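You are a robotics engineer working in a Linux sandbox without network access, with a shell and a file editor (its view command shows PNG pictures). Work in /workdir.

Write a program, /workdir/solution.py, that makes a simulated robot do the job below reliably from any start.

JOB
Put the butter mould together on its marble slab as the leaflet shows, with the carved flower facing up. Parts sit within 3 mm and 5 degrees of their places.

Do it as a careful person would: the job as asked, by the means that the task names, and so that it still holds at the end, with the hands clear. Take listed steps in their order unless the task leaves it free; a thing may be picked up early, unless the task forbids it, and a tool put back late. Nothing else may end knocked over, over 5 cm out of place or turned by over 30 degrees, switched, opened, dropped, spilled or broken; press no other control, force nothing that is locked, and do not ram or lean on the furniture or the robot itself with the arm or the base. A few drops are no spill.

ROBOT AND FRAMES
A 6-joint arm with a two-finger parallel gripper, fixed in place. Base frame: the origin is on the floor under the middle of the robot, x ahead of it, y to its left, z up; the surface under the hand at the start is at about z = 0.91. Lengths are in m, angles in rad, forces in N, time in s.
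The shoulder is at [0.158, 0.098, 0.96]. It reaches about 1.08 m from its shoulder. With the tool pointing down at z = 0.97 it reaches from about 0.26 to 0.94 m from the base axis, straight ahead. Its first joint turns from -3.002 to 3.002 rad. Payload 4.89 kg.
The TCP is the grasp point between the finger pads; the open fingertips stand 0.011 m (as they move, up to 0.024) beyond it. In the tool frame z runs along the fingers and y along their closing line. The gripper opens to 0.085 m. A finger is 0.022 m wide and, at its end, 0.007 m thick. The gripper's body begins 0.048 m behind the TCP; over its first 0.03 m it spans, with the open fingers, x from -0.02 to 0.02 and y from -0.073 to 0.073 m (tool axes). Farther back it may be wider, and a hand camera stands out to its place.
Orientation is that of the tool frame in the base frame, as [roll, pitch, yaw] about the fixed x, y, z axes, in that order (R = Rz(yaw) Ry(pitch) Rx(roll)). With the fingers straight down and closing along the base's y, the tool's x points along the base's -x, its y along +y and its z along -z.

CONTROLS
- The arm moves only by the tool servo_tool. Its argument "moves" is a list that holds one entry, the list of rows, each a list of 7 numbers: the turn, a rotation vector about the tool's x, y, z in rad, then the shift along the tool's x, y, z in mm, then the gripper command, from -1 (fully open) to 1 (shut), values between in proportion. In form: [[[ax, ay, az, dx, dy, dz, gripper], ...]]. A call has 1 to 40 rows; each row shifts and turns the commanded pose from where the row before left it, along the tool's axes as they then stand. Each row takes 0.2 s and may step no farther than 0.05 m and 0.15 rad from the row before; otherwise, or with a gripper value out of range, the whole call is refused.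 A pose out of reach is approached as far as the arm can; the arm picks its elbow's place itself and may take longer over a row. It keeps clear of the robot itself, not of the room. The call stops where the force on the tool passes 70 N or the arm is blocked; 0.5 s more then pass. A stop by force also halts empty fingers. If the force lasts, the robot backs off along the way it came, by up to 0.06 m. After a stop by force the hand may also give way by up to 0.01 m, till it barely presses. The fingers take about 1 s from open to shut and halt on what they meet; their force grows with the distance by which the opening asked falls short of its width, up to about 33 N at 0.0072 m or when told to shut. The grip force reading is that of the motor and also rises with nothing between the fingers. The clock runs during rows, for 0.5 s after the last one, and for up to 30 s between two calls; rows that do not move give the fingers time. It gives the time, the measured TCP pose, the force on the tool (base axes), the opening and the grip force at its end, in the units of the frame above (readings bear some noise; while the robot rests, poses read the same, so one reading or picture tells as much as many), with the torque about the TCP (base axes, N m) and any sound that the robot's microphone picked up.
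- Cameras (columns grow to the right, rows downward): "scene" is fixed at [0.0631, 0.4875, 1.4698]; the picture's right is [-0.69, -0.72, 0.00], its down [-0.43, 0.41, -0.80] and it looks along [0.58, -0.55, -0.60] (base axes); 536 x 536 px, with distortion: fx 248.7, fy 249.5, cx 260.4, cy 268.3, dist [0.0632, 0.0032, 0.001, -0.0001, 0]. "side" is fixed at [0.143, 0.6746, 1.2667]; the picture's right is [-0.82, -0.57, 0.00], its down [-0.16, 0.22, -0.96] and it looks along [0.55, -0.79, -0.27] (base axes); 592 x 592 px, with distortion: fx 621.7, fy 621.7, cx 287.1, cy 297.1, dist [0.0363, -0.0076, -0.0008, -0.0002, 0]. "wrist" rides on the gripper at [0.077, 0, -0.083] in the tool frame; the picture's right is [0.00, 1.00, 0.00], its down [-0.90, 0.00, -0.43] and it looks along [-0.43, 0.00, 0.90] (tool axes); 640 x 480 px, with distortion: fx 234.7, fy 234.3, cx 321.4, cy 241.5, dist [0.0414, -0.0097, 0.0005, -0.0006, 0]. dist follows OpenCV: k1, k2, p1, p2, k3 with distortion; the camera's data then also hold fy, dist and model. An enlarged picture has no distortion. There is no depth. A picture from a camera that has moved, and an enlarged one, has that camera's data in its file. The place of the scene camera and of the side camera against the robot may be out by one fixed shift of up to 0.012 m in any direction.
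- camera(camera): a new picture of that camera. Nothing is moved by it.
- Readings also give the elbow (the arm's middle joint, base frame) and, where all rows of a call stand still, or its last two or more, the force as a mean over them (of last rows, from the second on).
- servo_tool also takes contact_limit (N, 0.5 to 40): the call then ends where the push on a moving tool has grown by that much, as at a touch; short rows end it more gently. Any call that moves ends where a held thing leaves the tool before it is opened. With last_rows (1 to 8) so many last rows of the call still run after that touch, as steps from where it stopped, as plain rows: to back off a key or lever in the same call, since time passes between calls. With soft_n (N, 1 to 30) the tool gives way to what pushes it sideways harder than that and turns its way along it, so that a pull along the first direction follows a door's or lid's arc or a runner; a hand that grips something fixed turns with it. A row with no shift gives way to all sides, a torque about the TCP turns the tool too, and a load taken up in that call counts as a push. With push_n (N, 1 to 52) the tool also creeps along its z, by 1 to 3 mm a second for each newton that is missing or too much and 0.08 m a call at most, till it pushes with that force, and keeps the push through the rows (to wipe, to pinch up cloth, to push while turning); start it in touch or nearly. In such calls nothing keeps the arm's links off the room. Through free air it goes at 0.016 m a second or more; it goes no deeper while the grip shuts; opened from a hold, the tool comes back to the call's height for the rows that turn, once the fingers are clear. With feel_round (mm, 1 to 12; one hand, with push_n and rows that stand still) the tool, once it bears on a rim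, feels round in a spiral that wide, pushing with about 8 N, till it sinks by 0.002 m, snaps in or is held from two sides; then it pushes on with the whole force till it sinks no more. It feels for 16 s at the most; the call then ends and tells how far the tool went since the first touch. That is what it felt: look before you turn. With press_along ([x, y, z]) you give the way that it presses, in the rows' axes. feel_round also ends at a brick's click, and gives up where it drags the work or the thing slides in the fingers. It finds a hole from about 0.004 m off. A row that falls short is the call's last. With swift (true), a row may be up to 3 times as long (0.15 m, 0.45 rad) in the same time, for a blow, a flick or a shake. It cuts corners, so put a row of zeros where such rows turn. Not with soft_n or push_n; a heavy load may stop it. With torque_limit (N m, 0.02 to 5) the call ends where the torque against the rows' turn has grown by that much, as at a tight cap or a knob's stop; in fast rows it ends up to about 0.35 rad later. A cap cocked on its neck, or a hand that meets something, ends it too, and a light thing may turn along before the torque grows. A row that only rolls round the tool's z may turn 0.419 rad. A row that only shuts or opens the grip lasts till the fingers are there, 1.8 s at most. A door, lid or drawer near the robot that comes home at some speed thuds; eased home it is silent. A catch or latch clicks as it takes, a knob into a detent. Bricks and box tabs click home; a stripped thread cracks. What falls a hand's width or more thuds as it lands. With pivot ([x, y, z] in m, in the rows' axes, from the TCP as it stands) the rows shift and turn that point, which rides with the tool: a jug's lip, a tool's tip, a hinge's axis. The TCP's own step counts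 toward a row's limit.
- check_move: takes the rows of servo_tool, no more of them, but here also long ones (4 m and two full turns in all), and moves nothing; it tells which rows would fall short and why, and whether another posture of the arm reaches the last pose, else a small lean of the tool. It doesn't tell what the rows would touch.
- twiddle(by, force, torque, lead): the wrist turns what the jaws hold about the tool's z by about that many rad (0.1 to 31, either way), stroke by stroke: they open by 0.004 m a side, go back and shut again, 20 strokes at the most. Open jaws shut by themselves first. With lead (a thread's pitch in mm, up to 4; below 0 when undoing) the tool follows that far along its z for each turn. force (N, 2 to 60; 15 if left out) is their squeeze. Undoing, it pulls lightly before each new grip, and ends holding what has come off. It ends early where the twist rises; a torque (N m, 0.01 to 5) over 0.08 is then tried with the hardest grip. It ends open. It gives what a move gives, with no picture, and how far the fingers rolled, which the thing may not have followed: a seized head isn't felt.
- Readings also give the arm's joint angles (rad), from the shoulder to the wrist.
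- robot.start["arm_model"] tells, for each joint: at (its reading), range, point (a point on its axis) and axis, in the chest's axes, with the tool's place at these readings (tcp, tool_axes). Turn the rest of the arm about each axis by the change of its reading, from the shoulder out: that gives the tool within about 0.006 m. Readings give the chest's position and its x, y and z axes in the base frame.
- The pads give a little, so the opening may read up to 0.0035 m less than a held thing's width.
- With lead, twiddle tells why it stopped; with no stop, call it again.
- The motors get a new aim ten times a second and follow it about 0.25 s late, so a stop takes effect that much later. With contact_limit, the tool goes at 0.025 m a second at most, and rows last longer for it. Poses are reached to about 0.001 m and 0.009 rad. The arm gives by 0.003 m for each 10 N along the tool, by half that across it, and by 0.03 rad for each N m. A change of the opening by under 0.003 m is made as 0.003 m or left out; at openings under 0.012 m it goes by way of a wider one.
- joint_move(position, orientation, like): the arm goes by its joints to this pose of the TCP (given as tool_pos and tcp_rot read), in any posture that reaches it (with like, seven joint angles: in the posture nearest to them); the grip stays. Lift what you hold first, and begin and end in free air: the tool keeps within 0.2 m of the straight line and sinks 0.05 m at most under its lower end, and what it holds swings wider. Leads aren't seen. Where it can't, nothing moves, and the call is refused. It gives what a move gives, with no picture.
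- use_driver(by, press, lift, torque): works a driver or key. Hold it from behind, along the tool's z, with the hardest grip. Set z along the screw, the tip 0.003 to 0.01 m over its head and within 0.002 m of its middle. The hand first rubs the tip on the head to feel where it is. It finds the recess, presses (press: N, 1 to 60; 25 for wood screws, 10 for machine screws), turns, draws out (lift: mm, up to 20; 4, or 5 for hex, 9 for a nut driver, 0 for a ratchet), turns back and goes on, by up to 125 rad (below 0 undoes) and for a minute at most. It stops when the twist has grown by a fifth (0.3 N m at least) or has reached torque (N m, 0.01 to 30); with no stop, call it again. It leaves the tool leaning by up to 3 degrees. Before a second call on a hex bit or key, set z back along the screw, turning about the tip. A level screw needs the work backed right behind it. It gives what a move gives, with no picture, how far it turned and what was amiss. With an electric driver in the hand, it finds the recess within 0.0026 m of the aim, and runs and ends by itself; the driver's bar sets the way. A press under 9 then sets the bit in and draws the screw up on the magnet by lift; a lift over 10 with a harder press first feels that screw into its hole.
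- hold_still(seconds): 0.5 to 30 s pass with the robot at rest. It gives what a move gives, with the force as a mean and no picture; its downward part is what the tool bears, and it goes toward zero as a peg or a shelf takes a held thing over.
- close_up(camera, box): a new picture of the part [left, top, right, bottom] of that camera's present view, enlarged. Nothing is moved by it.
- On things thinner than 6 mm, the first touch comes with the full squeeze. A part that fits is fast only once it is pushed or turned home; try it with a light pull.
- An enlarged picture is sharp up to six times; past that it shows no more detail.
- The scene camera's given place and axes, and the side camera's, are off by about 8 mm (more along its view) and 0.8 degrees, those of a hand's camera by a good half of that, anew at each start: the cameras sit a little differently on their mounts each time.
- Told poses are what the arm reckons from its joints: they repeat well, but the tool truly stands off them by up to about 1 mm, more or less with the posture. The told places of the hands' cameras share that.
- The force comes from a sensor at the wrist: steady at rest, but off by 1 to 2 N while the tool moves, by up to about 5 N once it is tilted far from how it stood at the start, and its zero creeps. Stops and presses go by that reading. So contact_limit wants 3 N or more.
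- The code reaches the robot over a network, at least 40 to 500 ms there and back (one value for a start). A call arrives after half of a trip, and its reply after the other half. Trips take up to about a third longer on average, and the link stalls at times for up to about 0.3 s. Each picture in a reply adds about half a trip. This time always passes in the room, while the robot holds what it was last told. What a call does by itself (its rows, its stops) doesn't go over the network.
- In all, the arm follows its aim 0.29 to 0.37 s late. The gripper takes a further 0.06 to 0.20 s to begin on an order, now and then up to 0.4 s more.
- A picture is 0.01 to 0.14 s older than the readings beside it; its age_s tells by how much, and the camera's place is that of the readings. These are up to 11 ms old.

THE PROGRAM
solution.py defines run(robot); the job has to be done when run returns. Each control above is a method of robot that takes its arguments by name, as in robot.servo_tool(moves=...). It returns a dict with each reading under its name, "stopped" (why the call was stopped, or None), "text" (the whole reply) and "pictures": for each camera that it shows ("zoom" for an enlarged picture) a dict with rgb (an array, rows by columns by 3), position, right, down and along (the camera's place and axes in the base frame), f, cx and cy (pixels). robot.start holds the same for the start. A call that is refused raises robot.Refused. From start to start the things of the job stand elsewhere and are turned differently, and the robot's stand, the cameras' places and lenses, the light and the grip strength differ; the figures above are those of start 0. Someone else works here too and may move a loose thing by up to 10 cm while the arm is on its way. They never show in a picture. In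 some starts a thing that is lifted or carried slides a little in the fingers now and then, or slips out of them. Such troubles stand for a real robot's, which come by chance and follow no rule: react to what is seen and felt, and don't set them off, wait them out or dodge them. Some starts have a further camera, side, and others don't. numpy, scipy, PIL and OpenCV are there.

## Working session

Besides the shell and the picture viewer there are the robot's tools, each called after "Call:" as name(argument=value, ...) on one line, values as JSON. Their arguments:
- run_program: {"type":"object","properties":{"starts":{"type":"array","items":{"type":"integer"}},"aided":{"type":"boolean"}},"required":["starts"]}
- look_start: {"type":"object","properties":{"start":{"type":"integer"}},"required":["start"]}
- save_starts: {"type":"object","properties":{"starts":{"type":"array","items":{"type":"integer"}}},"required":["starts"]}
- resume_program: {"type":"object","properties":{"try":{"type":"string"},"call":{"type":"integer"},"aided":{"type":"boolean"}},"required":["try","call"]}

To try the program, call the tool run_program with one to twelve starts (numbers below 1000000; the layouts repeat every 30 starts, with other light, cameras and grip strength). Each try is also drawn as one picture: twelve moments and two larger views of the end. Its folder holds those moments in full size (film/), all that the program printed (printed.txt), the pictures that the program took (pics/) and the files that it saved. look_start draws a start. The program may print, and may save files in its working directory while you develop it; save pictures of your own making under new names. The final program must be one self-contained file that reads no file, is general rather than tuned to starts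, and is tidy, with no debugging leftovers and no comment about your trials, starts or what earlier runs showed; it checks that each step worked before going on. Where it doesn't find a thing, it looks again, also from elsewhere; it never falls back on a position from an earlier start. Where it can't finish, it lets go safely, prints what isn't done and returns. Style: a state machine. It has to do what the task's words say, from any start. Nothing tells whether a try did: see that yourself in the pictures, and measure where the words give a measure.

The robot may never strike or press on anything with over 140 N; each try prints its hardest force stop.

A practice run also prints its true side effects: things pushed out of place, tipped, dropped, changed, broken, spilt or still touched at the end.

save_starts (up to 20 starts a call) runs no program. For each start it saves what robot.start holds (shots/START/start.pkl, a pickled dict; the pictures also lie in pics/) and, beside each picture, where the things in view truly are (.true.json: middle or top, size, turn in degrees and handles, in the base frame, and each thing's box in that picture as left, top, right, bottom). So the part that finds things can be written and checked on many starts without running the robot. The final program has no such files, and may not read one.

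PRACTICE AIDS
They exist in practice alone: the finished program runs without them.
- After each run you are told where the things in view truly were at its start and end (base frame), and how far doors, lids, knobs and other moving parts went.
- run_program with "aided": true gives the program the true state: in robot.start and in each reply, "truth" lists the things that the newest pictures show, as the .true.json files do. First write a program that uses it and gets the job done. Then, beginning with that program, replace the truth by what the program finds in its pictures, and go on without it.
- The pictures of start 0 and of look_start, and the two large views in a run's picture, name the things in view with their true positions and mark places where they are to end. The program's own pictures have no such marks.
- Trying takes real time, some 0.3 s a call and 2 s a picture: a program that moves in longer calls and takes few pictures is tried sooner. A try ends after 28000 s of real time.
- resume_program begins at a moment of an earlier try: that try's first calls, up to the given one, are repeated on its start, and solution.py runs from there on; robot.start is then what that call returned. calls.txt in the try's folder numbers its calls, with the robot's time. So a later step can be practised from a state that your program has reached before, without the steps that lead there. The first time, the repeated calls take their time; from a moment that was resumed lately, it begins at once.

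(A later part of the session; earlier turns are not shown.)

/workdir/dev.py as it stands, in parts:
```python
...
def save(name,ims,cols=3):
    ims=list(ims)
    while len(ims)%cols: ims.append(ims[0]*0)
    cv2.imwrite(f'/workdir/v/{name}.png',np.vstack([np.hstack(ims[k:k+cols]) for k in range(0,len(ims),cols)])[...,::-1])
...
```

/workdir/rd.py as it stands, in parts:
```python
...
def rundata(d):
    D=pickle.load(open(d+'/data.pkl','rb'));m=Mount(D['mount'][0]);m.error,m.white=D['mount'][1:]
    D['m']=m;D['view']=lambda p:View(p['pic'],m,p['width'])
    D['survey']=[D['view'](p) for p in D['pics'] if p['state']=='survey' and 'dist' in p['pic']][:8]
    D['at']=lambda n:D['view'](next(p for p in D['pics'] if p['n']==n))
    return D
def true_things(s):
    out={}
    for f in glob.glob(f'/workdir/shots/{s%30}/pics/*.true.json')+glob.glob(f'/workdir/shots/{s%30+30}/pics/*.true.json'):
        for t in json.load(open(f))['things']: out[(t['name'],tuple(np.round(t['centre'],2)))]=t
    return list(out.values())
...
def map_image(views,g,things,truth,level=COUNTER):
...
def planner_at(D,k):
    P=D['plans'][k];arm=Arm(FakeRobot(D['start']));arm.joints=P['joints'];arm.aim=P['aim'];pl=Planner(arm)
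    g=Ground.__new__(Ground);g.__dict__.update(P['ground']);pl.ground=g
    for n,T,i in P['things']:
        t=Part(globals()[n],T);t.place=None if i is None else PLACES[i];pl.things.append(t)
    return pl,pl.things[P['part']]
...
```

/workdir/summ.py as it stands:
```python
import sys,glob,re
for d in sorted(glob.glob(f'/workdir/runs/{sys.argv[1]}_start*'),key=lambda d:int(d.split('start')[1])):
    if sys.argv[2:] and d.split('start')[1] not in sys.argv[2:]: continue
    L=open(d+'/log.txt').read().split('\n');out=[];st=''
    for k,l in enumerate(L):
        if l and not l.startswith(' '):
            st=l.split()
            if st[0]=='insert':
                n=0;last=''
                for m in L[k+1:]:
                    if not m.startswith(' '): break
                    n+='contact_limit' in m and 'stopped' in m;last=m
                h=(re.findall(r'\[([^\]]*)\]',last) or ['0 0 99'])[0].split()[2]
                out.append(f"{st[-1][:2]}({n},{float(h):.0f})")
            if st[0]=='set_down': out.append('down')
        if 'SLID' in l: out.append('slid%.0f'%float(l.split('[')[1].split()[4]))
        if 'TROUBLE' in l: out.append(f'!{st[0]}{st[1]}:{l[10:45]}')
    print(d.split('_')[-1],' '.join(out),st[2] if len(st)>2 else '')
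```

Call:
run_program(starts=[14,4,5,7,3,0,2,6], aided=true)

```text
start 14: the program ran to its end; ended at 647 s after 251 calls; force stops 0; side effects: none; picture: runs/015_start14/film.png
truly, at the start (base frame, m): marble slab middle [0.581, -0.109, 0.928], turned 5.0 degrees; long mould wall middle [0.824, 0.0, 0.953], turned -79.0 degrees; short mould wall middle [0.885, 0.046, 0.953], turned -88.0 degrees; long mould wall middle [0.928, -0.123, 0.953], turned 92.0 degrees; short mould wall middle [0.887, -0.014, 0.953], turned -88.0 degrees; carved flower block middle [0.661, 0.343, 0.929], turned -96.0 degrees; mould collar middle [0.699, 0.146, 0.928], turned -62.0 degrees; butter presser middle [0.742, 0.334, 0.962], turned -96.0 degrees; bread bin lid middle [0.91, -0.36, 1.119], turned 90.0 degrees
truly, at the end (base frame, m): marble slab middle [0.581, -0.109, 0.928], turned 5.0 degrees; long mould wall middle [0.577, -0.075, 0.959], turned -175.0 degrees; short mould wall middle [0.525, -0.114, 0.959], turned -175.0 degrees; long mould wall middle [0.583, -0.144, 0.959], turned 5.0 degrees; short mould wall middle [0.635, -0.104, 0.959], turned 5.0 degrees; carved flower block middle [0.58, -0.11, 0.947], turned -175.0 degrees; mould collar middle [0.58, -0.109, 0.984], turned -175.0 degrees; butter presser middle [0.58, -0.11, 0.998], turned -174.0 degrees; butter print board middle [0.691, 0.243, 0.915], turned -96.0 degrees
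truly, parts that move: spice carousel turntable turns from 0 (shut) to 360 (open) degrees: 0 at the start, 0 to 0 on the way, 0 at the end
carry: the part has shifted too far in the fingers
take: the part has slipped out of the fingers
troubles 2 cpu 42

start 4: the program ran to its end; ended at 624 s after 250 calls; force stops 0; side effects: none; picture: runs/015_start4/film.png
truly, at the start (base frame, m): marble slab middle [0.58, -0.104, 0.928], turned 97.0 degrees; long mould wall middle [0.76, -0.116, 0.953], turned -91.0 degrees; short mould wall middle [0.8, 0.054, 0.953], turned -91.0 degrees; long mould wall middle [0.673, 0.086, 0.924], turned 108.0 degrees; short mould wall middle [0.799, -0.006, 0.953], turned -91.0 degrees; carved flower block middle [0.536, 0.304, 0.929], turned -94.0 degrees; mould collar middle [0.431, 0.14, 0.924], turned -29.0 degrees; butter presser middle [0.618, 0.298, 0.962], turned -94.0 degrees; bread bin lid middle [0.81, -0.36, 1.119], turned 90.0 degrees; bread bin middle [0.81, -0.36, 1.002], turned 90.0 degrees; dog treat middle [0.589, -0.564, 0.928], turned -90.0 degrees; dog treat middle [0.537, -0.591, 0.928], turned -90.0 degrees; yellow cone middle [0.703, -0.561, 0.945], turned -90.0 degrees; dog treat middle [0.641, -0.591, 0.928], turned -90.0 degrees; dog treat middle [0.589, -0.618, 0.928], turned -90.0 degrees; dog treat middle [0.537, -0.645, 0.928], turned -90.0 degrees
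truly, at the end (base frame, m): marble slab middle [0.58, -0.104, 0.928], turned 97.0 degrees; long mould wall middle [0.546, -0.109, 0.959], turned -83.0 degrees; short mould wall middle [0.587, -0.159, 0.959], turned -83.0 degrees; long mould wall middle [0.614, -0.1, 0.959], turned 97.0 degrees; short mould wall middle [0.573, -0.05, 0.959], turned 97.0 degrees; carved flower block middle [0.58, -0.105, 0.947], turned -83.0 degrees; mould collar middle [0.579, -0.105, 0.984], turned 97.0 degrees; butter presser middle [0.58, -0.105, 0.998], turned -83.0 degrees; bread bin lid middle [0.81, -0.36, 1.119], turned 90.0 degrees; bread bin middle [0.81, -0.36, 1.002], turned 90.0 degrees; butter wall board middle [0.798, -0.056, 0.921], turned -91.0 degrees
truly, parts that move: spice carousel turntable turns from 0 (shut) to 360 (open) degrees: 0 at the start, 0 to 0 on the way, 0 at the end; toaster lever slides from 0 (shut) to 76 (open) mm: -0 at the start, -0 to -0 on the way, -0 at the end
troubles 0 cpu 40

start 5: the program ran to its end; ended at 593 s after 221 calls; force stops 0; side effects: none; picture: runs/015_start5/film.png
truly, at the start (base frame, m): marble slab middle [0.498, -0.116, 0.928], turned 162.0 degrees; long mould wall middle [0.748, -0.221, 0.953], turned -24.0 degrees; short mould wall middle [0.805, 0.01, 0.953], turned -90.0 degrees; long mould wall middle [0.663, -0.07, 0.943], turned 112.0 degrees; short mould wall middle [0.805, -0.05, 0.953], turned -90.0 degrees; carved flower block middle [0.539, 0.262, 0.929], turned -90.0 degrees; mould collar middle [0.535, 0.089, 0.928], turned -17.0 degrees; butter presser middle [0.621, 0.262, 0.962], turned -90.0 degrees; butter print board middle [0.581, 0.165, 0.915], turned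 -90.0 degrees
truly, at the end (base frame, m): marble slab middle [0.498, -0.116, 0.928], turned 162.0 degrees; long mould wall middle [0.509, -0.083, 0.959], turned 162.0 degrees; short mould wall middle [0.551, -0.133, 0.959], turned -18.0 degrees; long mould wall middle [0.487, -0.149, 0.959], turned -18.0 degrees; short mould wall middle [0.445, -0.099, 0.959], turned 162.0 degrees; carved flower block middle [0.498, -0.116, 0.947], turned 162.0 degrees; mould collar middle [0.498, -0.115, 0.984], turned -18.0 degrees; butter presser middle [0.498, -0.116, 0.998], turned -18.0 degrees; bread bin lid middle [0.81, -0.41, 1.119], turned 90.0 degrees; bread bin middle [0.81, -0.41, 1.002], turned 90.0 degrees; butter wall board middle [0.805, -0.1, 0.921], turned -90.0 degrees
truly, parts that move: spice carousel turntable turns from 0 (shut) to 360 (open) degrees: 0 at the start, 0 to 0 on the way, 0 at the end; toaster lever slides from 0 (shut) to 76 (open) mm: -0 at the start, -0 to -0 on the way, -0 at the end
troubles 0 cpu 38

start 7: the program ran to its end; ended at 785 s after 291 calls; force stops 0; side effects: none; picture: runs/015_start7/film.png
truly, at the start (base frame, m): marble slab middle [0.559, -0.244, 0.928], turned 129.0 degrees; long mould wall middle [0.744, -0.038, 0.943], turned 29.0 degrees; short mould wall middle [0.905, 0.06, 0.953], turned -90.0 degrees; long mould wall middle [0.943, -0.11, 0.953], turned 90.0 degrees; short mould wall middle [0.905, 0.0, 0.953], turned -90.0 degrees; carved flower block middle [0.651, 0.325, 0.929], turned -107.0 degrees; mould collar middle [0.584, 0.151, 0.928], turned -20.0 degrees; butter presser middle [0.73, 0.3, 0.962], turned -107.0 degrees; butter print board middle [0.662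, 0.22, 0.915], turned -107.0 degrees
truly, at the end (base frame, m): marble slab middle [0.559, -0.244, 0.928], turned 129.0 degrees; long mould wall middle [0.533, -0.266, 0.959], turned -51.0 degrees; short mould wall middle [0.594, -0.287, 0.959], turned -51.0 degrees; long mould wall middle [0.586, -0.222, 0.959], turned 129.0 degrees; short mould wall middle [0.525, -0.201, 0.959], turned 129.0 degrees; carved flower block middle [0.559, -0.244, 0.947], turned -51.0 degrees; mould collar middle [0.56, -0.244, 0.984], turned -51.0 degrees; butter presser middle [0.559, -0.244, 0.998], turned -51.0 degrees; bread bin lid middle [0.91, -0.36, 1.119], turned 90.0 degrees; bread bin middle [0.91, -0.36, 1.002], turned 90.0 degrees; butter wall board middle [0.905, -0.05, 0.921], turned -90.0 degrees; yellow cone middle [0.803, -0.561, 0.945], turned -90.0 degrees; dog treat middle [0.689, -0.564, 0.928], turned -90.0 degrees
truly, parts that move: spice carousel turntable turns from 0 (shut) to 360 (open) degrees: 0 at the start, 0 to 0 on the way, 0 at the end
take: no way leads there
take: no way leads there
take: no way leads there
troubles 3 cpu 98

start 3: the program ran to its end; ended at 1066 s after 392 calls; force stops 0; side effects: none; picture: runs/015_start3/film.png
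truly, at the start (base frame, m): marble slab middle [0.451, -0.185, 0.928], turned 11.0 degrees; long mould wall middle [0.641, -0.128, 0.951], turned 15.0 degrees; short mould wall middle [0.737, -0.025, 0.953], turned -94.0 degrees; long mould wall middle [0.612, -0.28, 0.924], turned 148.0 degrees; short mould wall middle [0.733, -0.085, 0.953], turned -94.0 degrees; carved flower block middle [0.45, 0.19, 0.929], turned -90.0 degrees; mould collar middle [0.459, 0.02, 0.928], turned 143.0 degrees; butter presser middle [0.532, 0.191, 0.962], turned -90.0 degrees; butter print board middle [0.491, 0.093, 0.915], turned -90.0 degrees
truly, at the end (base frame, m): marble slab middle [0.451, -0.185, 0.928], turned 11.0 degrees; long mould wall middle [0.444, -0.151, 0.959], turned -169.0 degrees; short mould wall middle [0.737, -0.025, 0.953], turned -94.0 degrees; long mould wall middle [0.612, -0.28, 0.924], turned 148.0 degrees; short mould wall middle [0.733, -0.085, 0.953], turned -94.0 degrees; carved flower block middle [0.451, -0.185, 0.947], turned 11.0 degrees; mould collar middle [0.459, 0.02, 0.928], turned 143.0 degrees; butter presser middle [0.532, 0.191, 0.962], turned -90.0 degrees; bread bin lid middle [0.81, -0.46, 1.119], turned 90.0 degrees; butter wall board middle [0.729, -0.134, 0.921], turned -94.0 degrees; bread bin middle [0.81, -0.46, 1.002], turned 90.0 degrees
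truly, parts that move: spice carousel turntable turns from 0 (shut) to 360 (open) degrees: 0 at the start, 0 to 0 on the way, 0 at the end
survey: the slab is not seen clearly
take: the fingers met something on their way down
plan: no grip leaves room for the hand
plan: no grip leaves room for the hand
plan: no grip leaves room for the hand
plan: no grip leaves room for the hand
plan: no grip leaves room for the hand
plan: no grip leaves room for the hand
plan: no grip leaves room for the hand
plan: no grip leaves room for the hand
plan: no grip leaves room for the hand
plan: no grip leaves room for the hand
plan: no grip leaves room for the hand
plan: no grip leaves room for the hand
Not done: the long wall is not in its place.
Not done: the short wall is not in its place.
Not done: the short wall is not in its place.
Not done: the collar is not in its place.
Not done: the presser is not in its place.
troubles 14 cpu 237

start 0: the program ran to its end; ended at 651 s after 235 calls; force stops 0; side effects: none; picture: runs/015_start0/film.png
truly, at the start (base frame, m): marble slab middle [0.599, -0.151, 0.928], turned -32.0 degrees; long mould wall middle [0.91, -0.039, 0.953], turned -179.0 degrees; short mould wall middle [0.905, 0.06, 0.953], turned -90.0 degrees; long mould wall middle [0.78, 0.134, 0.943], turned -104.0 degrees; short mould wall middle [0.905, 0.0, 0.953], turned -90.0 degrees; carved flower block middle [0.604, 0.298, 0.929], turned -87.0 degrees; mould collar middle [0.629, 0.083, 0.928], turned -33.0 degrees; butter presser middle [0.686, 0.301, 0.962], turned -87.0 degrees; bread bin lid middle [0.91, -0.36, 1.119], turned 90.0 degrees; dog treat middle [0.689, -0.564, 0.928], turned -90.0 degrees; dog treat middle [0.637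, -0.591, 0.928], turned -90.0 degrees
truly, at the end (base frame, m): marble slab middle [0.599, -0.151, 0.928], turned -32.0 degrees; long mould wall middle [0.617, -0.121, 0.959], turned 148.0 degrees; short mould wall middle [0.646, -0.18, 0.959], turned -32.0 degrees; long mould wall middle [0.58, -0.18, 0.959], turned -32.0 degrees; short mould wall middle [0.552, -0.121, 0.959], turned 148.0 degrees; carved flower block middle [0.599, -0.15, 0.947], turned -32.0 degrees; mould collar middle [0.598, -0.15, 0.984], turned -32.0 degrees; butter presser middle [0.598, -0.15, 0.998], turned -32.0 degrees; bread bin lid middle [0.91, -0.36, 1.119], turned 90.0 degrees; bread bin middle [0.91, -0.36, 1.002], turned 90.0 degrees; dog treat middle [0.689, -0.564, 0.928], turned -90.0 degrees; dog treat middle [0.637, -0.591, 0.928], turned -90.0 degrees; yellow cone middle [0.803, -0.561, 0.945], turned -90.0 degrees; dog treat middle [0.741, -0.591, 0.928], turned -90.0 degrees; dog treat middle [0.689, -0.618, 0.928], turned -90.0 degrees; dog treat middle [0.637, -0.645, 0.928], turned -90.0 degrees
truly, parts that move: spice carousel turntable turns from 0 (shut) to 360 (open) degrees: 0 at the start, 0 to 0 on the way, 0 at the end; toaster lever slides from 0 (shut) to 76 (open) mm: -0 at the start, -0 to -0 on the way, -0 at the end
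take: the fingers did not close on the part as planned
troubles 1 cpu 41

start 2: the program ran to its end; ended at 1591 s after 752 calls; force stops 0; side effects: none; picture: runs/015_start2/film.png
truly, at the start (base frame, m): marble slab middle [0.53, -0.27, 0.928], turned -84.0 degrees; long mould wall middle [0.603, -0.109, 0.943], turned 17.0 degrees; short mould wall middle [0.795, 0.005, 0.953], turned -89.0 degrees; long mould wall middle [0.793, -0.101, 0.953], turned -176.0 degrees; short mould wall middle [0.797, -0.055, 0.953], turned -89.0 degrees; carved flower block middle [0.53, 0.265, 0.929], turned -80.0 degrees; mould collar middle [0.497, 0.063, 0.925], turned -21.0 degrees; butter presser middle [0.61, 0.28, 0.962], turned -80.0 degrees; butter print board middle [0.587, 0.177, 0.915], turned -80.0 degrees
truly, at the end (base frame, m): marble slab middle [0.53, -0.27, 0.928], turned -84.0 degrees; long mould wall middle [0.501, -0.273, 0.959], turned 96.0 degrees; short mould wall middle [0.795, 0.005, 0.953], turned -89.0 degrees; long mould wall middle [0.564, -0.266, 0.959], turned 96.0 degrees; short mould wall middle [0.415, -0.081, 0.943], turned -90.0 degrees; carved flower block middle [0.53, -0.269, 0.947], turned -84.0 degrees; mould collar middle [0.497, 0.063, 0.925], turned -21.0 degrees; butter presser middle [0.61, 0.28, 0.962], turned -80.0 degrees
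truly, parts that move: spice carousel turntable turns from 0 (shut) to 360 (open) degrees: 0 at the start, 0 to 0 on the way, 0 at the end; toaster lever slides from 0 (shut) to 76 (open) mm: -0 at the start, -0 to -0 on the way, -0 at the end; toaster browning dial turns from 0 (shut) to 250 (open) degrees: 100 at the start, 100 to 100 on the way, 100 at the end
check: the arm was stopped on its way
insert: the part does not go in
insert: the part does not go in
insert: the part does not go in
inspect: the part is no longer where it was seen
insert: the part does not go in
insert: the part does not go in
inspect: the part is no longer where it was seen
insert: the part does not go in
inspect: the part is no longer where it was seen
insert: the part does not go in
insert: the part does not go in
inspect: the part is no longer where it was seen
inspect: the arm was stopped on its way
Not done: the short wall is not in its place.
Not done: the short wall is not in its place.
Not done: the collar is not in its place.
Not done: the presser is not in its place.
troubles 14 cpu 105

start 6: the program ran to its end; ended at 763 s after 316 calls; force stops 0; side effects: none; picture: runs/015_start6/film.png
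truly, at the start (base frame, m): marble slab middle [0.593, -0.377, 0.928], turned 23.0 degrees; long mould wall middle [0.619, -0.197, 0.943], turned -2.0 degrees; short mould wall middle [0.905, -0.04, 0.953], turned -90.0 degrees; long mould wall middle [0.765, -0.168, 0.943], turned -101.0 degrees; short mould wall middle [0.905, -0.1, 0.953], turned -90.0 degrees; carved flower block middle [0.542, 0.207, 0.929], turned -76.0 degrees; mould collar middle [0.61, 0.026, 0.928], turned 11.0 degrees; butter presser middle [0.622, 0.227, 0.962], turned -76.0 degrees; butter print board middle [0.606, 0.123, 0.915], turned -76.0 degrees
truly, at the end (base frame, m): marble slab middle [0.593, -0.377, 0.928], turned 23.0 degrees; long mould wall middle [0.619, -0.197, 0.943], turned -2.0 degrees; short mould wall middle [0.905, -0.04, 0.953], turned -90.0 degrees; long mould wall middle [0.765, -0.168, 0.943], turned -101.0 degrees; short mould wall middle [0.905, -0.1, 0.953], turned -90.0 degrees; carved flower block middle [0.542, 0.207, 0.929], turned -76.0 degrees; mould collar middle [0.61, 0.026, 0.928], turned 11.0 degrees; butter presser middle [0.622, 0.227, 0.962], turned -76.0 degrees; bread bin lid middle [0.91, -0.46, 1.119], turned 90.0 degrees; bread bin middle [0.91, -0.46, 1.002], turned 90.0 degrees; dog treat middle [0.689, -0.664, 0.928], turned -90.0 degrees; dog treat middle [0.637, -0.691, 0.928], turned -90.0 degrees; yellow cone middle [0.803, -0.661, 0.945], turned -90.0 degrees; dog treat middle [0.741, -0.691, 0.928], turned -90.0 degrees
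truly, parts that move: spice carousel turntable turns from 0 (shut) to 360 (open) degrees: 0 at the start, 0 to 0 on the way, 0 at the end
survey: the slab is not seen clearly
survey: the slab is not seen clearly
survey: the slab is not seen clearly
survey: the slab is not seen clearly
survey: the slab is not seen clearly
survey: the slab is not seen clearly
survey: the slab is not seen clearly
survey: the slab is not seen clearly
survey: the slab is not seen clearly
survey: the slab is not seen clearly
survey: the slab is not seen clearly
survey: the slab is not seen clearly
survey: the slab is not seen clearly
survey: the slab is not seen clearly
Not done: the flower block is not in its place.
Not done: the long wall is not in its place.
Not done: the long wall is not in its place.
Not done: the short wall is not in its place.
Not done: the short wall is not in its place.
Not done: the collar is not in its place.
Not done: the presser is not in its place.
troubles 14 cpu 46
```

```bash
cd /workdir && python3 summ.py 015 | cut -c1-900; grep -n "TROUBLE" -B8 runs/015_start14/log.txt | cut -c1-170
```

```text
start0 BL(0,1) LO(1,0) LO(4,1) SH(1,0) SH(2,-0) CO(0,10) !take#184:the fingers did not close on the pa PR(0,-0) t647
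start2 BL(0,0) LO(1,-1) !check#68:the arm was stopped on its way LO(1,-1) LO(1,0) SH(18,99) !insert#156:the part does not go in down SH(18,99) !insert#216:the part does not go in down slid-6 slid-7 SH(18,99) !insert#282:the part does not go in down !inspect#326:the part is no longer where it was  slid-0 SH(18,99) !insert#364:the part does not go in down slid-2 slid-7 slid-8 SH(18,99) !insert#430:the part does not go in down !inspect#474:the part is no longer where it was  slid-7 slid-8 slid-2 SH(18,99) !insert#522:the part does not go in down !inspect#566:the part is no longer where it was  slid-6 slid-7 SH(18,99) !insert#612:the part does not go in down slid15 slid-7 slid-6 slid-2 SH(18,99) !insert#681:the part does not go in down !inspect#725:the part is no longer where it was  !inspect#746:the arm was stopped on its way t1588
start3 !survey#0:the slab is not seen clearly !take#51:the fingers met something on their  BL(0,0) LO(4,0) !plan#131:no grip leaves room for the hand !plan#155:no grip leaves room for the hand !plan#179:no grip leaves room for the hand !plan#201:no grip leaves room for the hand !plan#225:no grip leaves room for the hand !plan#249:no grip leaves room for the hand !plan#271:no grip leaves room for the hand !plan#295:no grip leaves room for the hand !plan#319:no grip leaves room for the hand !plan#341:no grip leaves room for the hand !plan#365:no grip leaves room for the hand !plan#389:no grip leaves room for the hand t1064
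start4 BL(1,0) LO(1,1) down down LO(6,0) SH(1,0) SH(1,-0) CO(0,10) PR(0,-0) t622
start5 BL(1,1) LO(0,-1) down LO(1,-0) SH(1,0) SH(1,0) CO(0,10) PR(1,-0) t590
start6 !survey#0:the slab is not seen clearly !survey#24:the slab is not seen clearly !survey#47:the slab is not seen clearly !survey#68:the slab is not seen clearly !survey#91:the slab is not seen clearly !survey#114:the slab is not seen clearly !survey#135:the slab is not seen clearly !survey#158:the slab is not seen clearly !survey#181:the slab is not seen clearly !survey#202:the slab is not seen clearly !survey#225:the slab is not seen clearly !survey#248:the slab is not seen clearly !survey#269:the slab is not seen clearly !survey#291:the slab is not seen clearly t760
start7 BL(1,0) LO(1,-0) !take#79:no way leads there !take#103:no way leads there !take#125:no way leads there down LO(1,0) SH(1,0) SH(1,1) CO(0,10) PR(1,-1) t782
start14 BL(1,1) LO(1,0) slid4 LO(1,2) SH(1,0) SH(1,-0) CO(0,10) !carry#185:the part has shifted too far in the down !take#198:the part has slipped out of the fin PR(0,-0) t644
165-    #180 t484 13  [  0.3   -0.08 -80.24   0.09   0.11  -0.09] F [ 0.4  0.2 -0.5] M [-0.05  0.04  0.02] w55.3 
166-    fit #181 PRESSER 0.93 [-0.01 -0.49 -0.22 -0.01  0.02 -0.04]
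167-    #182 t489 21 {'contact_limit': 5} [-0.43 -0.68  0.24  0.1   0.13 -0.24] F [-0.3  0.1 -0.3] M [-0.02 -0.07  0.04] w55.3 
168-    #183 t492 5  [-0.43 -0.68  0.04  0.1   0.13 -0.24] F [-0.2  0.  -0. ] M [ 0.   -0.04  0.04] w31.9 
169-    #184 t494 5   F [ 0.   0.  -1.5] M [-0.03 -0.03  0.01] w31.9 
170-    #185 t496 5   F [-0.1  0.1 -1.1] M [-0.04 -0.06  0.02] w31.9 
171-carry #185 t496 PRESSER
172-    fit #187 PRESSER 0.36 [-0.06 -0.14 -0.01 -0.04  0.01 -0.02]
173:  TROUBLE the part has shifted too far in the fingers
--
185-   grip [   0.      0.     85.28    0.     -0.   -180.  ] 55 -> presser
186-take #198 t524 PRESSER
187-    #199 t528 12  [  0.75  -0.32 -80.32   0.03  -0.11   0.23] F [-0.1 -0.4  0. ] M [ 0.02 -0.07  0.03] w54.7 
188-    fit #200 PRESSER 0.93 [-1.45 -0.18  0.05 -0.    0.02 -0.01]
189-    #201 t534 22 {'contact_limit': 5} [-1.5  -0.33  0.42  0.09 -0.1   0.23] F [0.1 0.1 0.2] M [-0.04 -0.05  0.04] w54.7 
190-    #202 t536 5  [-1.5  -0.33  0.22  0.09 -0.1   0.23] F [0.  0.  0.3] M [ 0.   -0.09  0.04] w31.9 
191-    #203 t538 5   F [ 0.3  0.3 -1. ] M [-0.08  0.    0.02] w0.0 stopped in row 5: the held thing left the tool; the commande
192-    #204 t540 5   F [-0.7  1.1 -0.8] M [-0.17 -0.15  0.01] w0.0 
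193:  TROUBLE the part has slipped out of the fingers
```

```bash
cd /workdir && sed -n '/^inspect #4[0-9]/,/^insert #1[12]/p' runs/015_start2/log.txt | cut -c1-330 | head -90; grep -n "stopped" runs/015_start2/log.txt | grep -v "force on the tool changed" | cut -c1-200
```

```text
inspect #48 t139 LONG_WALL
    identify 0.96 [-1.1  -0.23 -1.08 -0.    0.   -0.54]
   pose [ 602.01 -108.57  942.13] [0. 0. 1.] tilt 0.0
plan #52 t149 LONG_WALL
   grip [  20.    0.   80.    0.   -0. -180.] 28 -> long wall
take #52 t149 LONG_WALL
    #53 t153 13  [ -0.35   0.53 -80.07  -0.21  -0.11   0.17] F [ 0.3  0.8 -0.1] M [-0.11  0.1   0.04] w28.3 
    fit #54 LONG_WALL 0.95 [-0.41  0.31  0.25  0.1   0.05  0.  ]
    #55 t159 21 {'contact_limit': 5} [-0.13  1.09  0.46 -0.3  -0.06  0.17] F [0.  0.3 0.2] M [-0.05  0.04  0.05] w28.3 
    #56 t161 5  [-0.06  1.21  0.56  0.22 -0.18  0.17] F [ 0.3  0.3 -0.1] M [-0.04  0.11  0.03] w12.0 
    #57 t163 5   F [ 0.4  0.4 -1.7] M [-0.07  0.1   0.01] w12.0 
    #58 t165 5   F [ 0.4  0.5 -1.8] M [-0.08  0.11  0.02] w12.0 
carry #58 t165 LONG_WALL
    fit #60 LONG_WALL 0.91 [-0.03  0.08  0.03  0.22 -0.01 -0.2 ]
    fit #61 SLAB 0.97 [ 0.67 -0.56 -0.25  0.06  0.06  0.01]
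    fit #63 LONG_WALL 0.92 [ 0.04  0.2   0.08  0.19 -0.02 -0.06]
    fit #64 SLAB 0.97 [-0.06  0.1   0.23  0.03  0.05  0.02]
insert #64 t173 LONG_WALL
    #65 t183 38 {'contact_limit': 4} [-0.58  0.16 -1.37  0.27  0.11 -0.03] F [-1.   1.2 -0.4] M [-0.19 -0.1   0.02] w12.0 stopped in row 38: the force on the tool changed by as much 
release #65 t183 LONG_WALL
check #68 t189 LONG_WALL
    #69 t192 11   F [-0.3 -1.  -2. ] M [ 0.15 -0.08  0.02] w19.2 stopped in row 10: the arm was blocked; the commanded pose i
  TROUBLE the arm was stopped on its way
recover #69 t192 LONG_WALL
    #70 t194 3   F [-0.8 -1.3 -1. ] M [ 0.18 -0.15  0.02] w27.9 
survey #70 t194 LONG_WALL
    #71 t195 2   F [-0.5 -0.9 -0.9] M [ 0.13 -0.08  0.01] w27.9 stopped in row 2: the arm was blocked (upper arm on somethin
    #72 t196 2   F [-0.6 -1.  -0.9] M [ 0.14 -0.08  0.02] w27.9 stopped in row 2: the arm was blocked (upper arm on somethin
    #73 t197 40   F [-0.7 -1.2 -0.9] M [ 0.17 -0.1   0.01] w85.7 stopped in row 3: the arm was blocked; the commanded pose is
    #74 t198 23   F [-0.8 -1.1 -1.4] M [ 0.15 -0.13  0.02] w85.1 stopped in row 3: the arm was blocked; the commanded pose is
   found [('SLAB', [529.0, -270.0, 929.0], [0.0, 0.0, 1.0]), ('COLLAR', [495.0, 64.0, 925.0], [0.0, 0.0, 1.0]), ('PRESSER', [610.0, 280.0, 962.0], [0.0, 0.0, 1.0]), ('LONG_WALL', [792.0, -104.0, 953.0], [0.0, 0.0, 1.0]), ('SHORT_WALL', [793.0, -54.0, 957.0], [-1.0, -0.0, -0.0]), ('SHORT_WALL', [794.0, 4.0, 957.0], [-1.0, -0.0, -
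choose #86 t225 
inspect #86 t225 LONG_WALL
    identify 0.74 [-12.87  -0.1  -12.26   4.29  -3.69 179.64]
   pose [ 500.24 -273.11  958.85] [0. 0. 1.] tilt 0.0
plan #90 t259 LONG_WALL
   grip [  20.    0.   80.    0.   -0. -180.] 28 -> long wall
take #90 t259 LONG_WALL
    #91 t264 17  [ -0.41  -0.49 -79.75  -0.43  -0.     0.02] F [-0.3  0.6  1. ] M [-0.08 -0.01  0.01] w28.3 
    fit #92 LONG_WALL 0.67 [-0.14 -0.44  0.17  0.03  0.06  0.02]
    #93 t269 22 {'contact_limit': 5} [ 0.91 -0.53  0.4   0.29  0.17  0.1 ] F [0.  0.2 1.2] M [-0.03  0.04  0.02] w28.3 
    #94 t272 5  [ 0.81 -0.54  0.3   0.18  0.17  0.1 ] F [-0.2  0.4  1.3] M [-0.05  0.11  0.01] w12.0 
    #95 t274 5   F [ 0.   0.7 -0.4] M [-0.12  0.04 -0.01] w12.0 
    #96 t276 5   F [-0.2  0.5 -0.4] M [-0.09 -0.02  0.01] w12.0 
carry #96 t276 LONG_WALL
    fit #99 LONG_WALL 0.67 [ 0.31 -0.14  0.04  0.12 -0.02 -0.16]
    fit #100 SLAB 0.97 [ 0.04 -0.1   0.03  0.04  0.03 -0.01]
    fit #102 LONG_WALL 0.67 [ 0.07  0.14  0.05  0.12 -0.01 -0.05]
    fit #103 SLAB 0.97 [ 0.04  0.09 -0.2   0.05  0.03 -0.03]
insert #103 t288 LONG_WALL
    #104 t296 38 {'contact_limit': 4} [-0.59  0.19  8.72  0.13 -0.16 -0.34] F [-1.4  0.3 -1.8] M [-0.14 -0.21  0.06] w12.0 stopped in row 30: the force on the tool changed by as much 
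    #105 t298 3  [-0.34  0.12 12.08  0.13  0.01 -0.28] F [-1.1  0.6 -2.1] M [-0.09 -0.16  0.  ] w12.0 
    #106 t301 13 {'contact_limit': 4} [-0.54  0.04 -0.82  0.13  0.01 -0.28] F [-1.1  0.8 -1.8] M [-0.11 -0.19  0.02] w12.0 
release #106 t301 LONG_WALL
check #109 t307 LONG_WALL
    fit #113 SLAB 0.97 [ 0.31 -0.26 -0.45 -0.1  -0.01 -0.01]
    fit #113 LONG_WALL 0.77 [ 0.52  1.94  0.18  1.53 -0.37 -0.2 ]
   result [ 0.52  1.94  0.18  1.53 -0.37 -0.2 ] True
choose #113 t316 
inspect #113 t316 LONG_WALL
    identify 0.75 [ 1.77  5.17  0.59  4.84  0.16 -0.41]
   pose [ 793.51 -101.77  953.42] [0. 0. 1.] tilt 0.0
plan #117 t325 LONG_WALL
   grip [  20.    0.   80.    0.   -0. -180.] 28 -> long wall
take #117 t325 LONG_WALL
    #118 t328 9  [  0.78  -0.04 -79.49   0.09  -0.17  -0.11] F [-1.5 -0.8  0.5] M [ 0.12 -0.22 -0.02] w27.9 
    fit #119 LONG_WALL 0.96 [-0.66  0.19  0.2   0.12 -0.   -0.01]
    #120 t334 21 {'contact_limit': 5} [ 2.55 -0.05  0.71 -0.03 -0.18 -0.13] F [-1.2 -0.7  0.1] M [ 0.11 -0.17 -0.01] w27.9 
    #121 t336 5  [ 2.45 -0.06  0.61  0.26  0.23  0.33] F [-0.8 -0.9  0.4] M [ 0.13 -0.13  0.01] w12.0 
    #122 t338 5   F [-1.2 -0.9 -1.2] M [ 0.13 -0.21 -0.03] w12.0 
    #123 t340 5   F [-1.1 -1.2 -1.1] M [ 0.17 -0.18 -0.03] w12.0 
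carry #123 t340 LONG_WALL
    fit #127 LONG_WALL 0.92 [-0.12 -0.23  0.04  0.04  0.04 -0.17]
    fit #128 SLAB 0.91 [-0.78  0.43  0.2   0.01 -0.04  0.01]
    fit #130 LONG_WALL 0.91 [-0.01  0.12  0.03  0.07  0.04 -0.05]
    fit #131 SLAB 0.89 [-0.01 -0.29  0.12  0.01  0.   -0.01]
insert #131 t363 LONG_WALL
    #132 t373 38 {'contact_limit': 4} [ 0.54 -0.52  0.17 -0.64  0.04 -0.13] F [-0.6 -0.   0.9] M [-0.06 -0.07  0.03] w12.0 stopped in row 38: the force on the tool changed by as much 
release #132 t373 LONG_WALL
check #135 t378 LONG_WALL
    fit #139 SLAB 0.81 [-0.37  0.82  0.25 -0.01 -0.04  0.03]
    fit #139 LONG_WALL 0.88 [ 0.47  1.5   0.11  1.15 -0.05 -0.18]
   result [ 0.47  1.5   0.11  1.15 -0.05 -0.18] True
choose #139 t385 
inspect #139 t385 SHORT_WALL
    identify 0.94 [-29.99  -0.92  35.34  -0.35  90.    -0.35]
   pose [795.43 -55.2  953.9 ] [0. 0. 1.] tilt 0.0
plan #144 t405 SHORT_WALL
   grip [   0.     0.    68.5    0.    -0.  -180. ] 26 -> short wall
take #144 t405 SHORT_WALL
50:    #69 t192 11   F [-0.3 -1.  -2. ] M [ 0.15 -0.08  0.02] w19.2 stopped in row 10: the arm was blocked; the commanded pose i
51:  TROUBLE the arm was stopped on its way
55:    #71 t195 2   F [-0.5 -0.9 -0.9] M [ 0.13 -0.08  0.01] w27.9 stopped in row 2: the arm was blocked (upper arm on somethin
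56:    #72 t196 2   F [-0.6 -1.  -0.9] M [ 0.14 -0.08  0.02] w27.9 stopped in row 2: the arm was blocked (upper arm on somethin
57:    #73 t197 40   F [-0.7 -1.2 -0.9] M [ 0.17 -0.1   0.01] w85.7 stopped in row 3: the arm was blocked; the commanded pose is
58:    #74 t198 23   F [-0.8 -1.1 -1.4] M [ 0.15 -0.13  0.02] w85.1 stopped in row 3: the arm was blocked; the commanded pose is
689:    #749 t1586 12   F [-1.  -1.8  0.2] M [ 0.3  -0.16 -0.01] w85.1 stopped in row 10: the arm was blocked (upper arm on somethi
690:  TROUBLE the arm was stopped on its way
```

```bash
cd /workdir && head -40 runs/015_start3/log.txt | cut -c1-200; grep -n "TROUBLE" -B6 runs/015_start0/log.txt | cut -c1-170;  grep -n "TROUBLE" -B4 runs/015_start7/log.txt | cut -c1-170; sed -n 64,70p runs/015_start2/calls.txt | cut -c1-300
```

```text
survey #0 t0 
  TROUBLE the slab is not seen clearly
recover #22 t54 
    #23 t56 3   F [-0.5 -0.7  0.1] M [ 0.06 -0.03  0.  ] w85.2 
survey #23 t56 
   found [('SLAB', [449.0, -184.0, 928.0], [0.0, 0.0, 1.0]), ('COLLAR', [457.0, 22.0, 928.0], [0.0, 0.0, 1.0]), ('BLOCK', [449.0, 192.0, 930.0], [0.0, 0.0, 1.0]), ('PRESSER', [531.0, 193.0, 963.0], [0
choose #47 t110 
inspect #47 t110 BLOCK
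    identify 0.82 [-1.47  0.77 -0.32 -0.    0.   -0.12]
   pose [447.9  190.4  929.24] [0. 0. 1.] tilt 0.0
plan #51 t139 BLOCK
   grip [-33.48   0.    28.29  -0.   -15.    -0.  ] 66 -> flower block
take #51 t139 BLOCK
    #52 t144 18  [-20.5   -0.38 -76.99   0.06  -0.01  -0.12] F [ 0.3 -0.4  1.2] M [-0.01  0.04  0.02] w66.4 
    fit #53 BLOCK 0.94 [-0.02 -0.86  0.32  0.   -0.17  0.04]
    #54 t149 22 {'contact_limit': 5} [-1.21 -0.39 -8.74  0.19  0.28 -0.08] F [ 0.5 -0.9  1.7] M [0.06 0.08 0.04] w66.4 stopped in row 20: the force on the tool changed by as much 
  TROUBLE the fingers met something on their way down
recover #54 t149 BLOCK
    #55 t150 3   F [ 0.4 -0.6  1.6] M [0.02 0.11 0.04] w66.4 
survey #55 t150 BLOCK
   found [('SLAB', [449.0, -184.0, 928.0], [0.0, 0.0, 1.0]), ('COLLAR', [457.0, 22.0, 929.0], [0.0, 0.0, 1.0]), ('BLOCK', [467.0, 167.0, 930.0], [0.0, 0.0, 1.0]), ('PRESSER', [531.0, 192.0, 963.0], [0
choose #71 t182 
inspect #71 t182 BLOCK
    identify 0.94 [-0.98 -0.    0.73 -0.   -0.   -0.19]
   pose [466.73 166.21 930.49] [0. 0. 1.] tilt 0.0
plan #75 t208 BLOCK
   grip [ -20.48    0.     28.29   23.49   -0.   -178.46] 59 -> flower block
take #75 t208 BLOCK
    #76 t213 14  [ 20.71  -0.51 -76.26   0.17  -0.22   0.15] F [ 0.2 -0.6  0.8] M [0.02 0.01 0.01] w59.2 
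    fit #77 BLOCK 0.94 [-0.04  0.16 -0.51 -0.   -0.09  0.  ]
    #78 t219 22 {'contact_limit': 5} [ 1.42  1.64  1.15 -0.1   0.09  0.04] F [ 0.3 -0.7  1.1] M [0.03 0.04 0.03] w59.2 
    #79 t221 5  [ 1.38  1.64  0.93 -0.07  0.09  0.16] F [ 0.4 -0.5  1.3] M [-0.02  0.04  0.03] w50.1 
    #80 t223 5   F [ 0.8  0.2 -0.7] M [-0.04  0.11  0.03] w50.1 
    #81 t225 5   F [ 0.5 -0.6 -0.6] M [0.06 0.07 0.02] w50.1 
carry #81 t225 BLOCK
    fit #83 BLOCK 0.90 [-0.18 -0.16 -0.07 -0.03  0.01  0.07]
    fit #84 SLAB 0.97 [ 0.    0.1   0.05 -0.02 -0.03  0.02]
    fit #86 BLOCK 0.89 [ 0.    0.05 -0.1  -0.    0.02  0.  ]
    fit #87 SLAB 0.97 [ 0.14 -0.18 -0.12  0.02 -0.01 -0.03]
insert #87 t233 BLOCK
168-   grip [   0.      0.     85.28    0.     -0.   -180.  ] 55 -> presser
169-take #184 t519 PRESSER
170-    #185 t524 15  [  0.54   0.45 -79.79   0.02  -0.    -0.28] F [0.8 0.1 0.6] M [0.   0.11 0.01] w55.2 
171-    fit #186 PRESSER 0.91 [ 0.35 -0.09  0.07 -0.01 -0.03 -0.06]
172-    #187 t530 21 {'contact_limit': 5} [0.53 0.28 0.39 0.03 0.09 0.23] F [0.6 0.3 0.7] M [-0.02  0.09  0.03] w54.8 
173-    #188 t532 5  [0.64 0.08 1.09 0.03 0.09 0.23] F [0.3 0.3 0.7] M [-0.02  0.03  0.04] w0.0 
174:  TROUBLE the fingers did not close on the part as planned
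57-   pose [ 942.13 -108.81  954.64] [0. 0. 1.] tilt 0.0
58-plan #79 t217 LONG_WALL
59-   grip [   2.68    0.     80.6    68.88   -0.   -166.3 ] 28 -> [577.5 -20.  910.   -0.   -0.  -90. ]
60-take #79 t217 LONG_WALL
61:  TROUBLE no way leads there
--
69-   pose [ 942.09 -108.98  953.98] [0. 0. 1.] tilt 0.0
70-plan #103 t288 LONG_WALL
71-   grip [ -41.22    0.     77.28   90.     -0.   -155.88] 28 -> [657.5 -40.  910.   -0.   -0.  -90. ]
72-take #103 t288 LONG_WALL
73:  TROUBLE no way leads there
--
81-   pose [ 942.07 -108.88  953.26] [0. 0. 1.] tilt 0.0
82-plan #125 t354 LONG_WALL
83-   grip [ 38.68  -0.    80.6   -0.   -45.    -0.  ] 28 -> [657.5 -40.  910.   -0.   -0.  -90. ]
84-take #125 t354 LONG_WALL
85:  TROUBLE no way leads there
64 174.2 s close_up
65 182.9 s servo_tool
66 185.0 s servo_tool
67 187.0 s servo_tool
68 188.9 s servo_tool
69 191.8 s servo_tool
70 193.5 s servo_tool
```

```bash
cd /workdir && grep -A3 "^survey" runs/015_start0/log.txt | grep found | cut -c1-400; cat > t22.py <<'E'
from rd import *
ims=[]
for s in (0,2,3,4,5,7,14):
    D=rundata(f'runs/015_start{s}');print(s,[round(P['ground']['edge'],3) for P in D['plans']][:4],D['start']['chest position'],np.round(D['start']['joint angles'],2),np.round(D['start']['arm_model']['point'][0],3))
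for s in (2,3):
    D=rundata(f'runs/015_start{s}');pl,part=planner_at(D,1 if s==2 else -1)
    ims.append(cv2.resize(map_image(D['survey'],pl.ground,pl.things,[t for t in true_things(s) if 'size' in t and 'yaw' in t]),None,fx=.7,fy=.7,interpolation=cv2.INTER_AREA))
save('a',ims,2)
E
python3 t22.py
```

```text
   found [('SLAB', [597.0, -151.0, 929.0], [0.0, 0.0, 1.0]), ('COLLAR', [627.0, 82.0, 927.0], [0.0, 0.0, 1.0]), ('BLOCK', [601.0, 295.0, 929.0], [0.0, 0.0, 1.0]), ('PRESSER', [683.0, 300.0, 961.0], [0.0, 0.0, 1.0]), ('LONG_WALL', [779.0, 132.0, 943.0], [0.0, 0.0, 1.0]), ('LONG_WALL', [908.0, -40.0, 954.0], [0.0, 0.0, 1.0]), ('SHORT_WALL', [904.0, -1.0, 954.0], [0.0, 0.0, 1.0]), ('SHORT_WALL', [904
   found [('SLAB', [597.0, -152.0, 929.0], [0.0, 0.0, 1.0]), ('PRESSER', [620.0, 259.0, 963.0], [0.0, 0.0, 1.0])]
0 [np.float64(0.34), np.float64(0.34), np.float64(0.34), np.float64(0.34)] [-0.0, -0.0001, 0.9601] [-0.78  0.02  0.    1.41  1.43  1.57 -0.78] [0.06 0.   0.  ]
2 [np.float64(0.27), np.float64(0.27), np.float64(0.246), np.float64(0.246)] [-0.0, 0.0001, 0.96] [ 0.01 -0.5   0.    2.62  1.74  1.61  0.  ] [0.06 0.   0.  ]
3 [np.float64(0.24), np.float64(0.24), np.float64(0.24), np.float64(0.24)] [0.0002, -0.0, 0.96] [0.33 0.03 0.   1.31 1.35 1.57 0.33] [0.06 0.   0.  ]
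4 [np.float64(0.248), np.float64(0.248), np.float64(0.248), np.float64(0.248)] [0.0001, 0.0001, 0.9598] [-0.84  0.23  0.    1.13  1.37  1.57 -0.84] [0.06 0.   0.  ]
5 [np.float64(0.254), np.float64(0.254), np.float64(0.254), np.float64(0.254)] [0.0001, 0.0001, 0.96] [-0.05 -0.42  0.    2.09  1.67  1.57 -0.04] [0.06 0.   0.  ]
7 [np.float64(0.34), np.float64(0.34), np.float64(0.34), np.float64(0.34)] [-0.0, -0.0002, 0.96] [-0.19 -0.21  0.    1.57  1.36  1.57 -0.19] [0.06 0.   0.  ]
14 [np.float64(0.34), np.float64(0.34), np.float64(0.34), np.float64(0.34)] [0.0, -0.0, 0.9601] [-0.69 -0.    0.    1.44  1.44  1.57 -0.69] [0.06 0.   0.  ]
```

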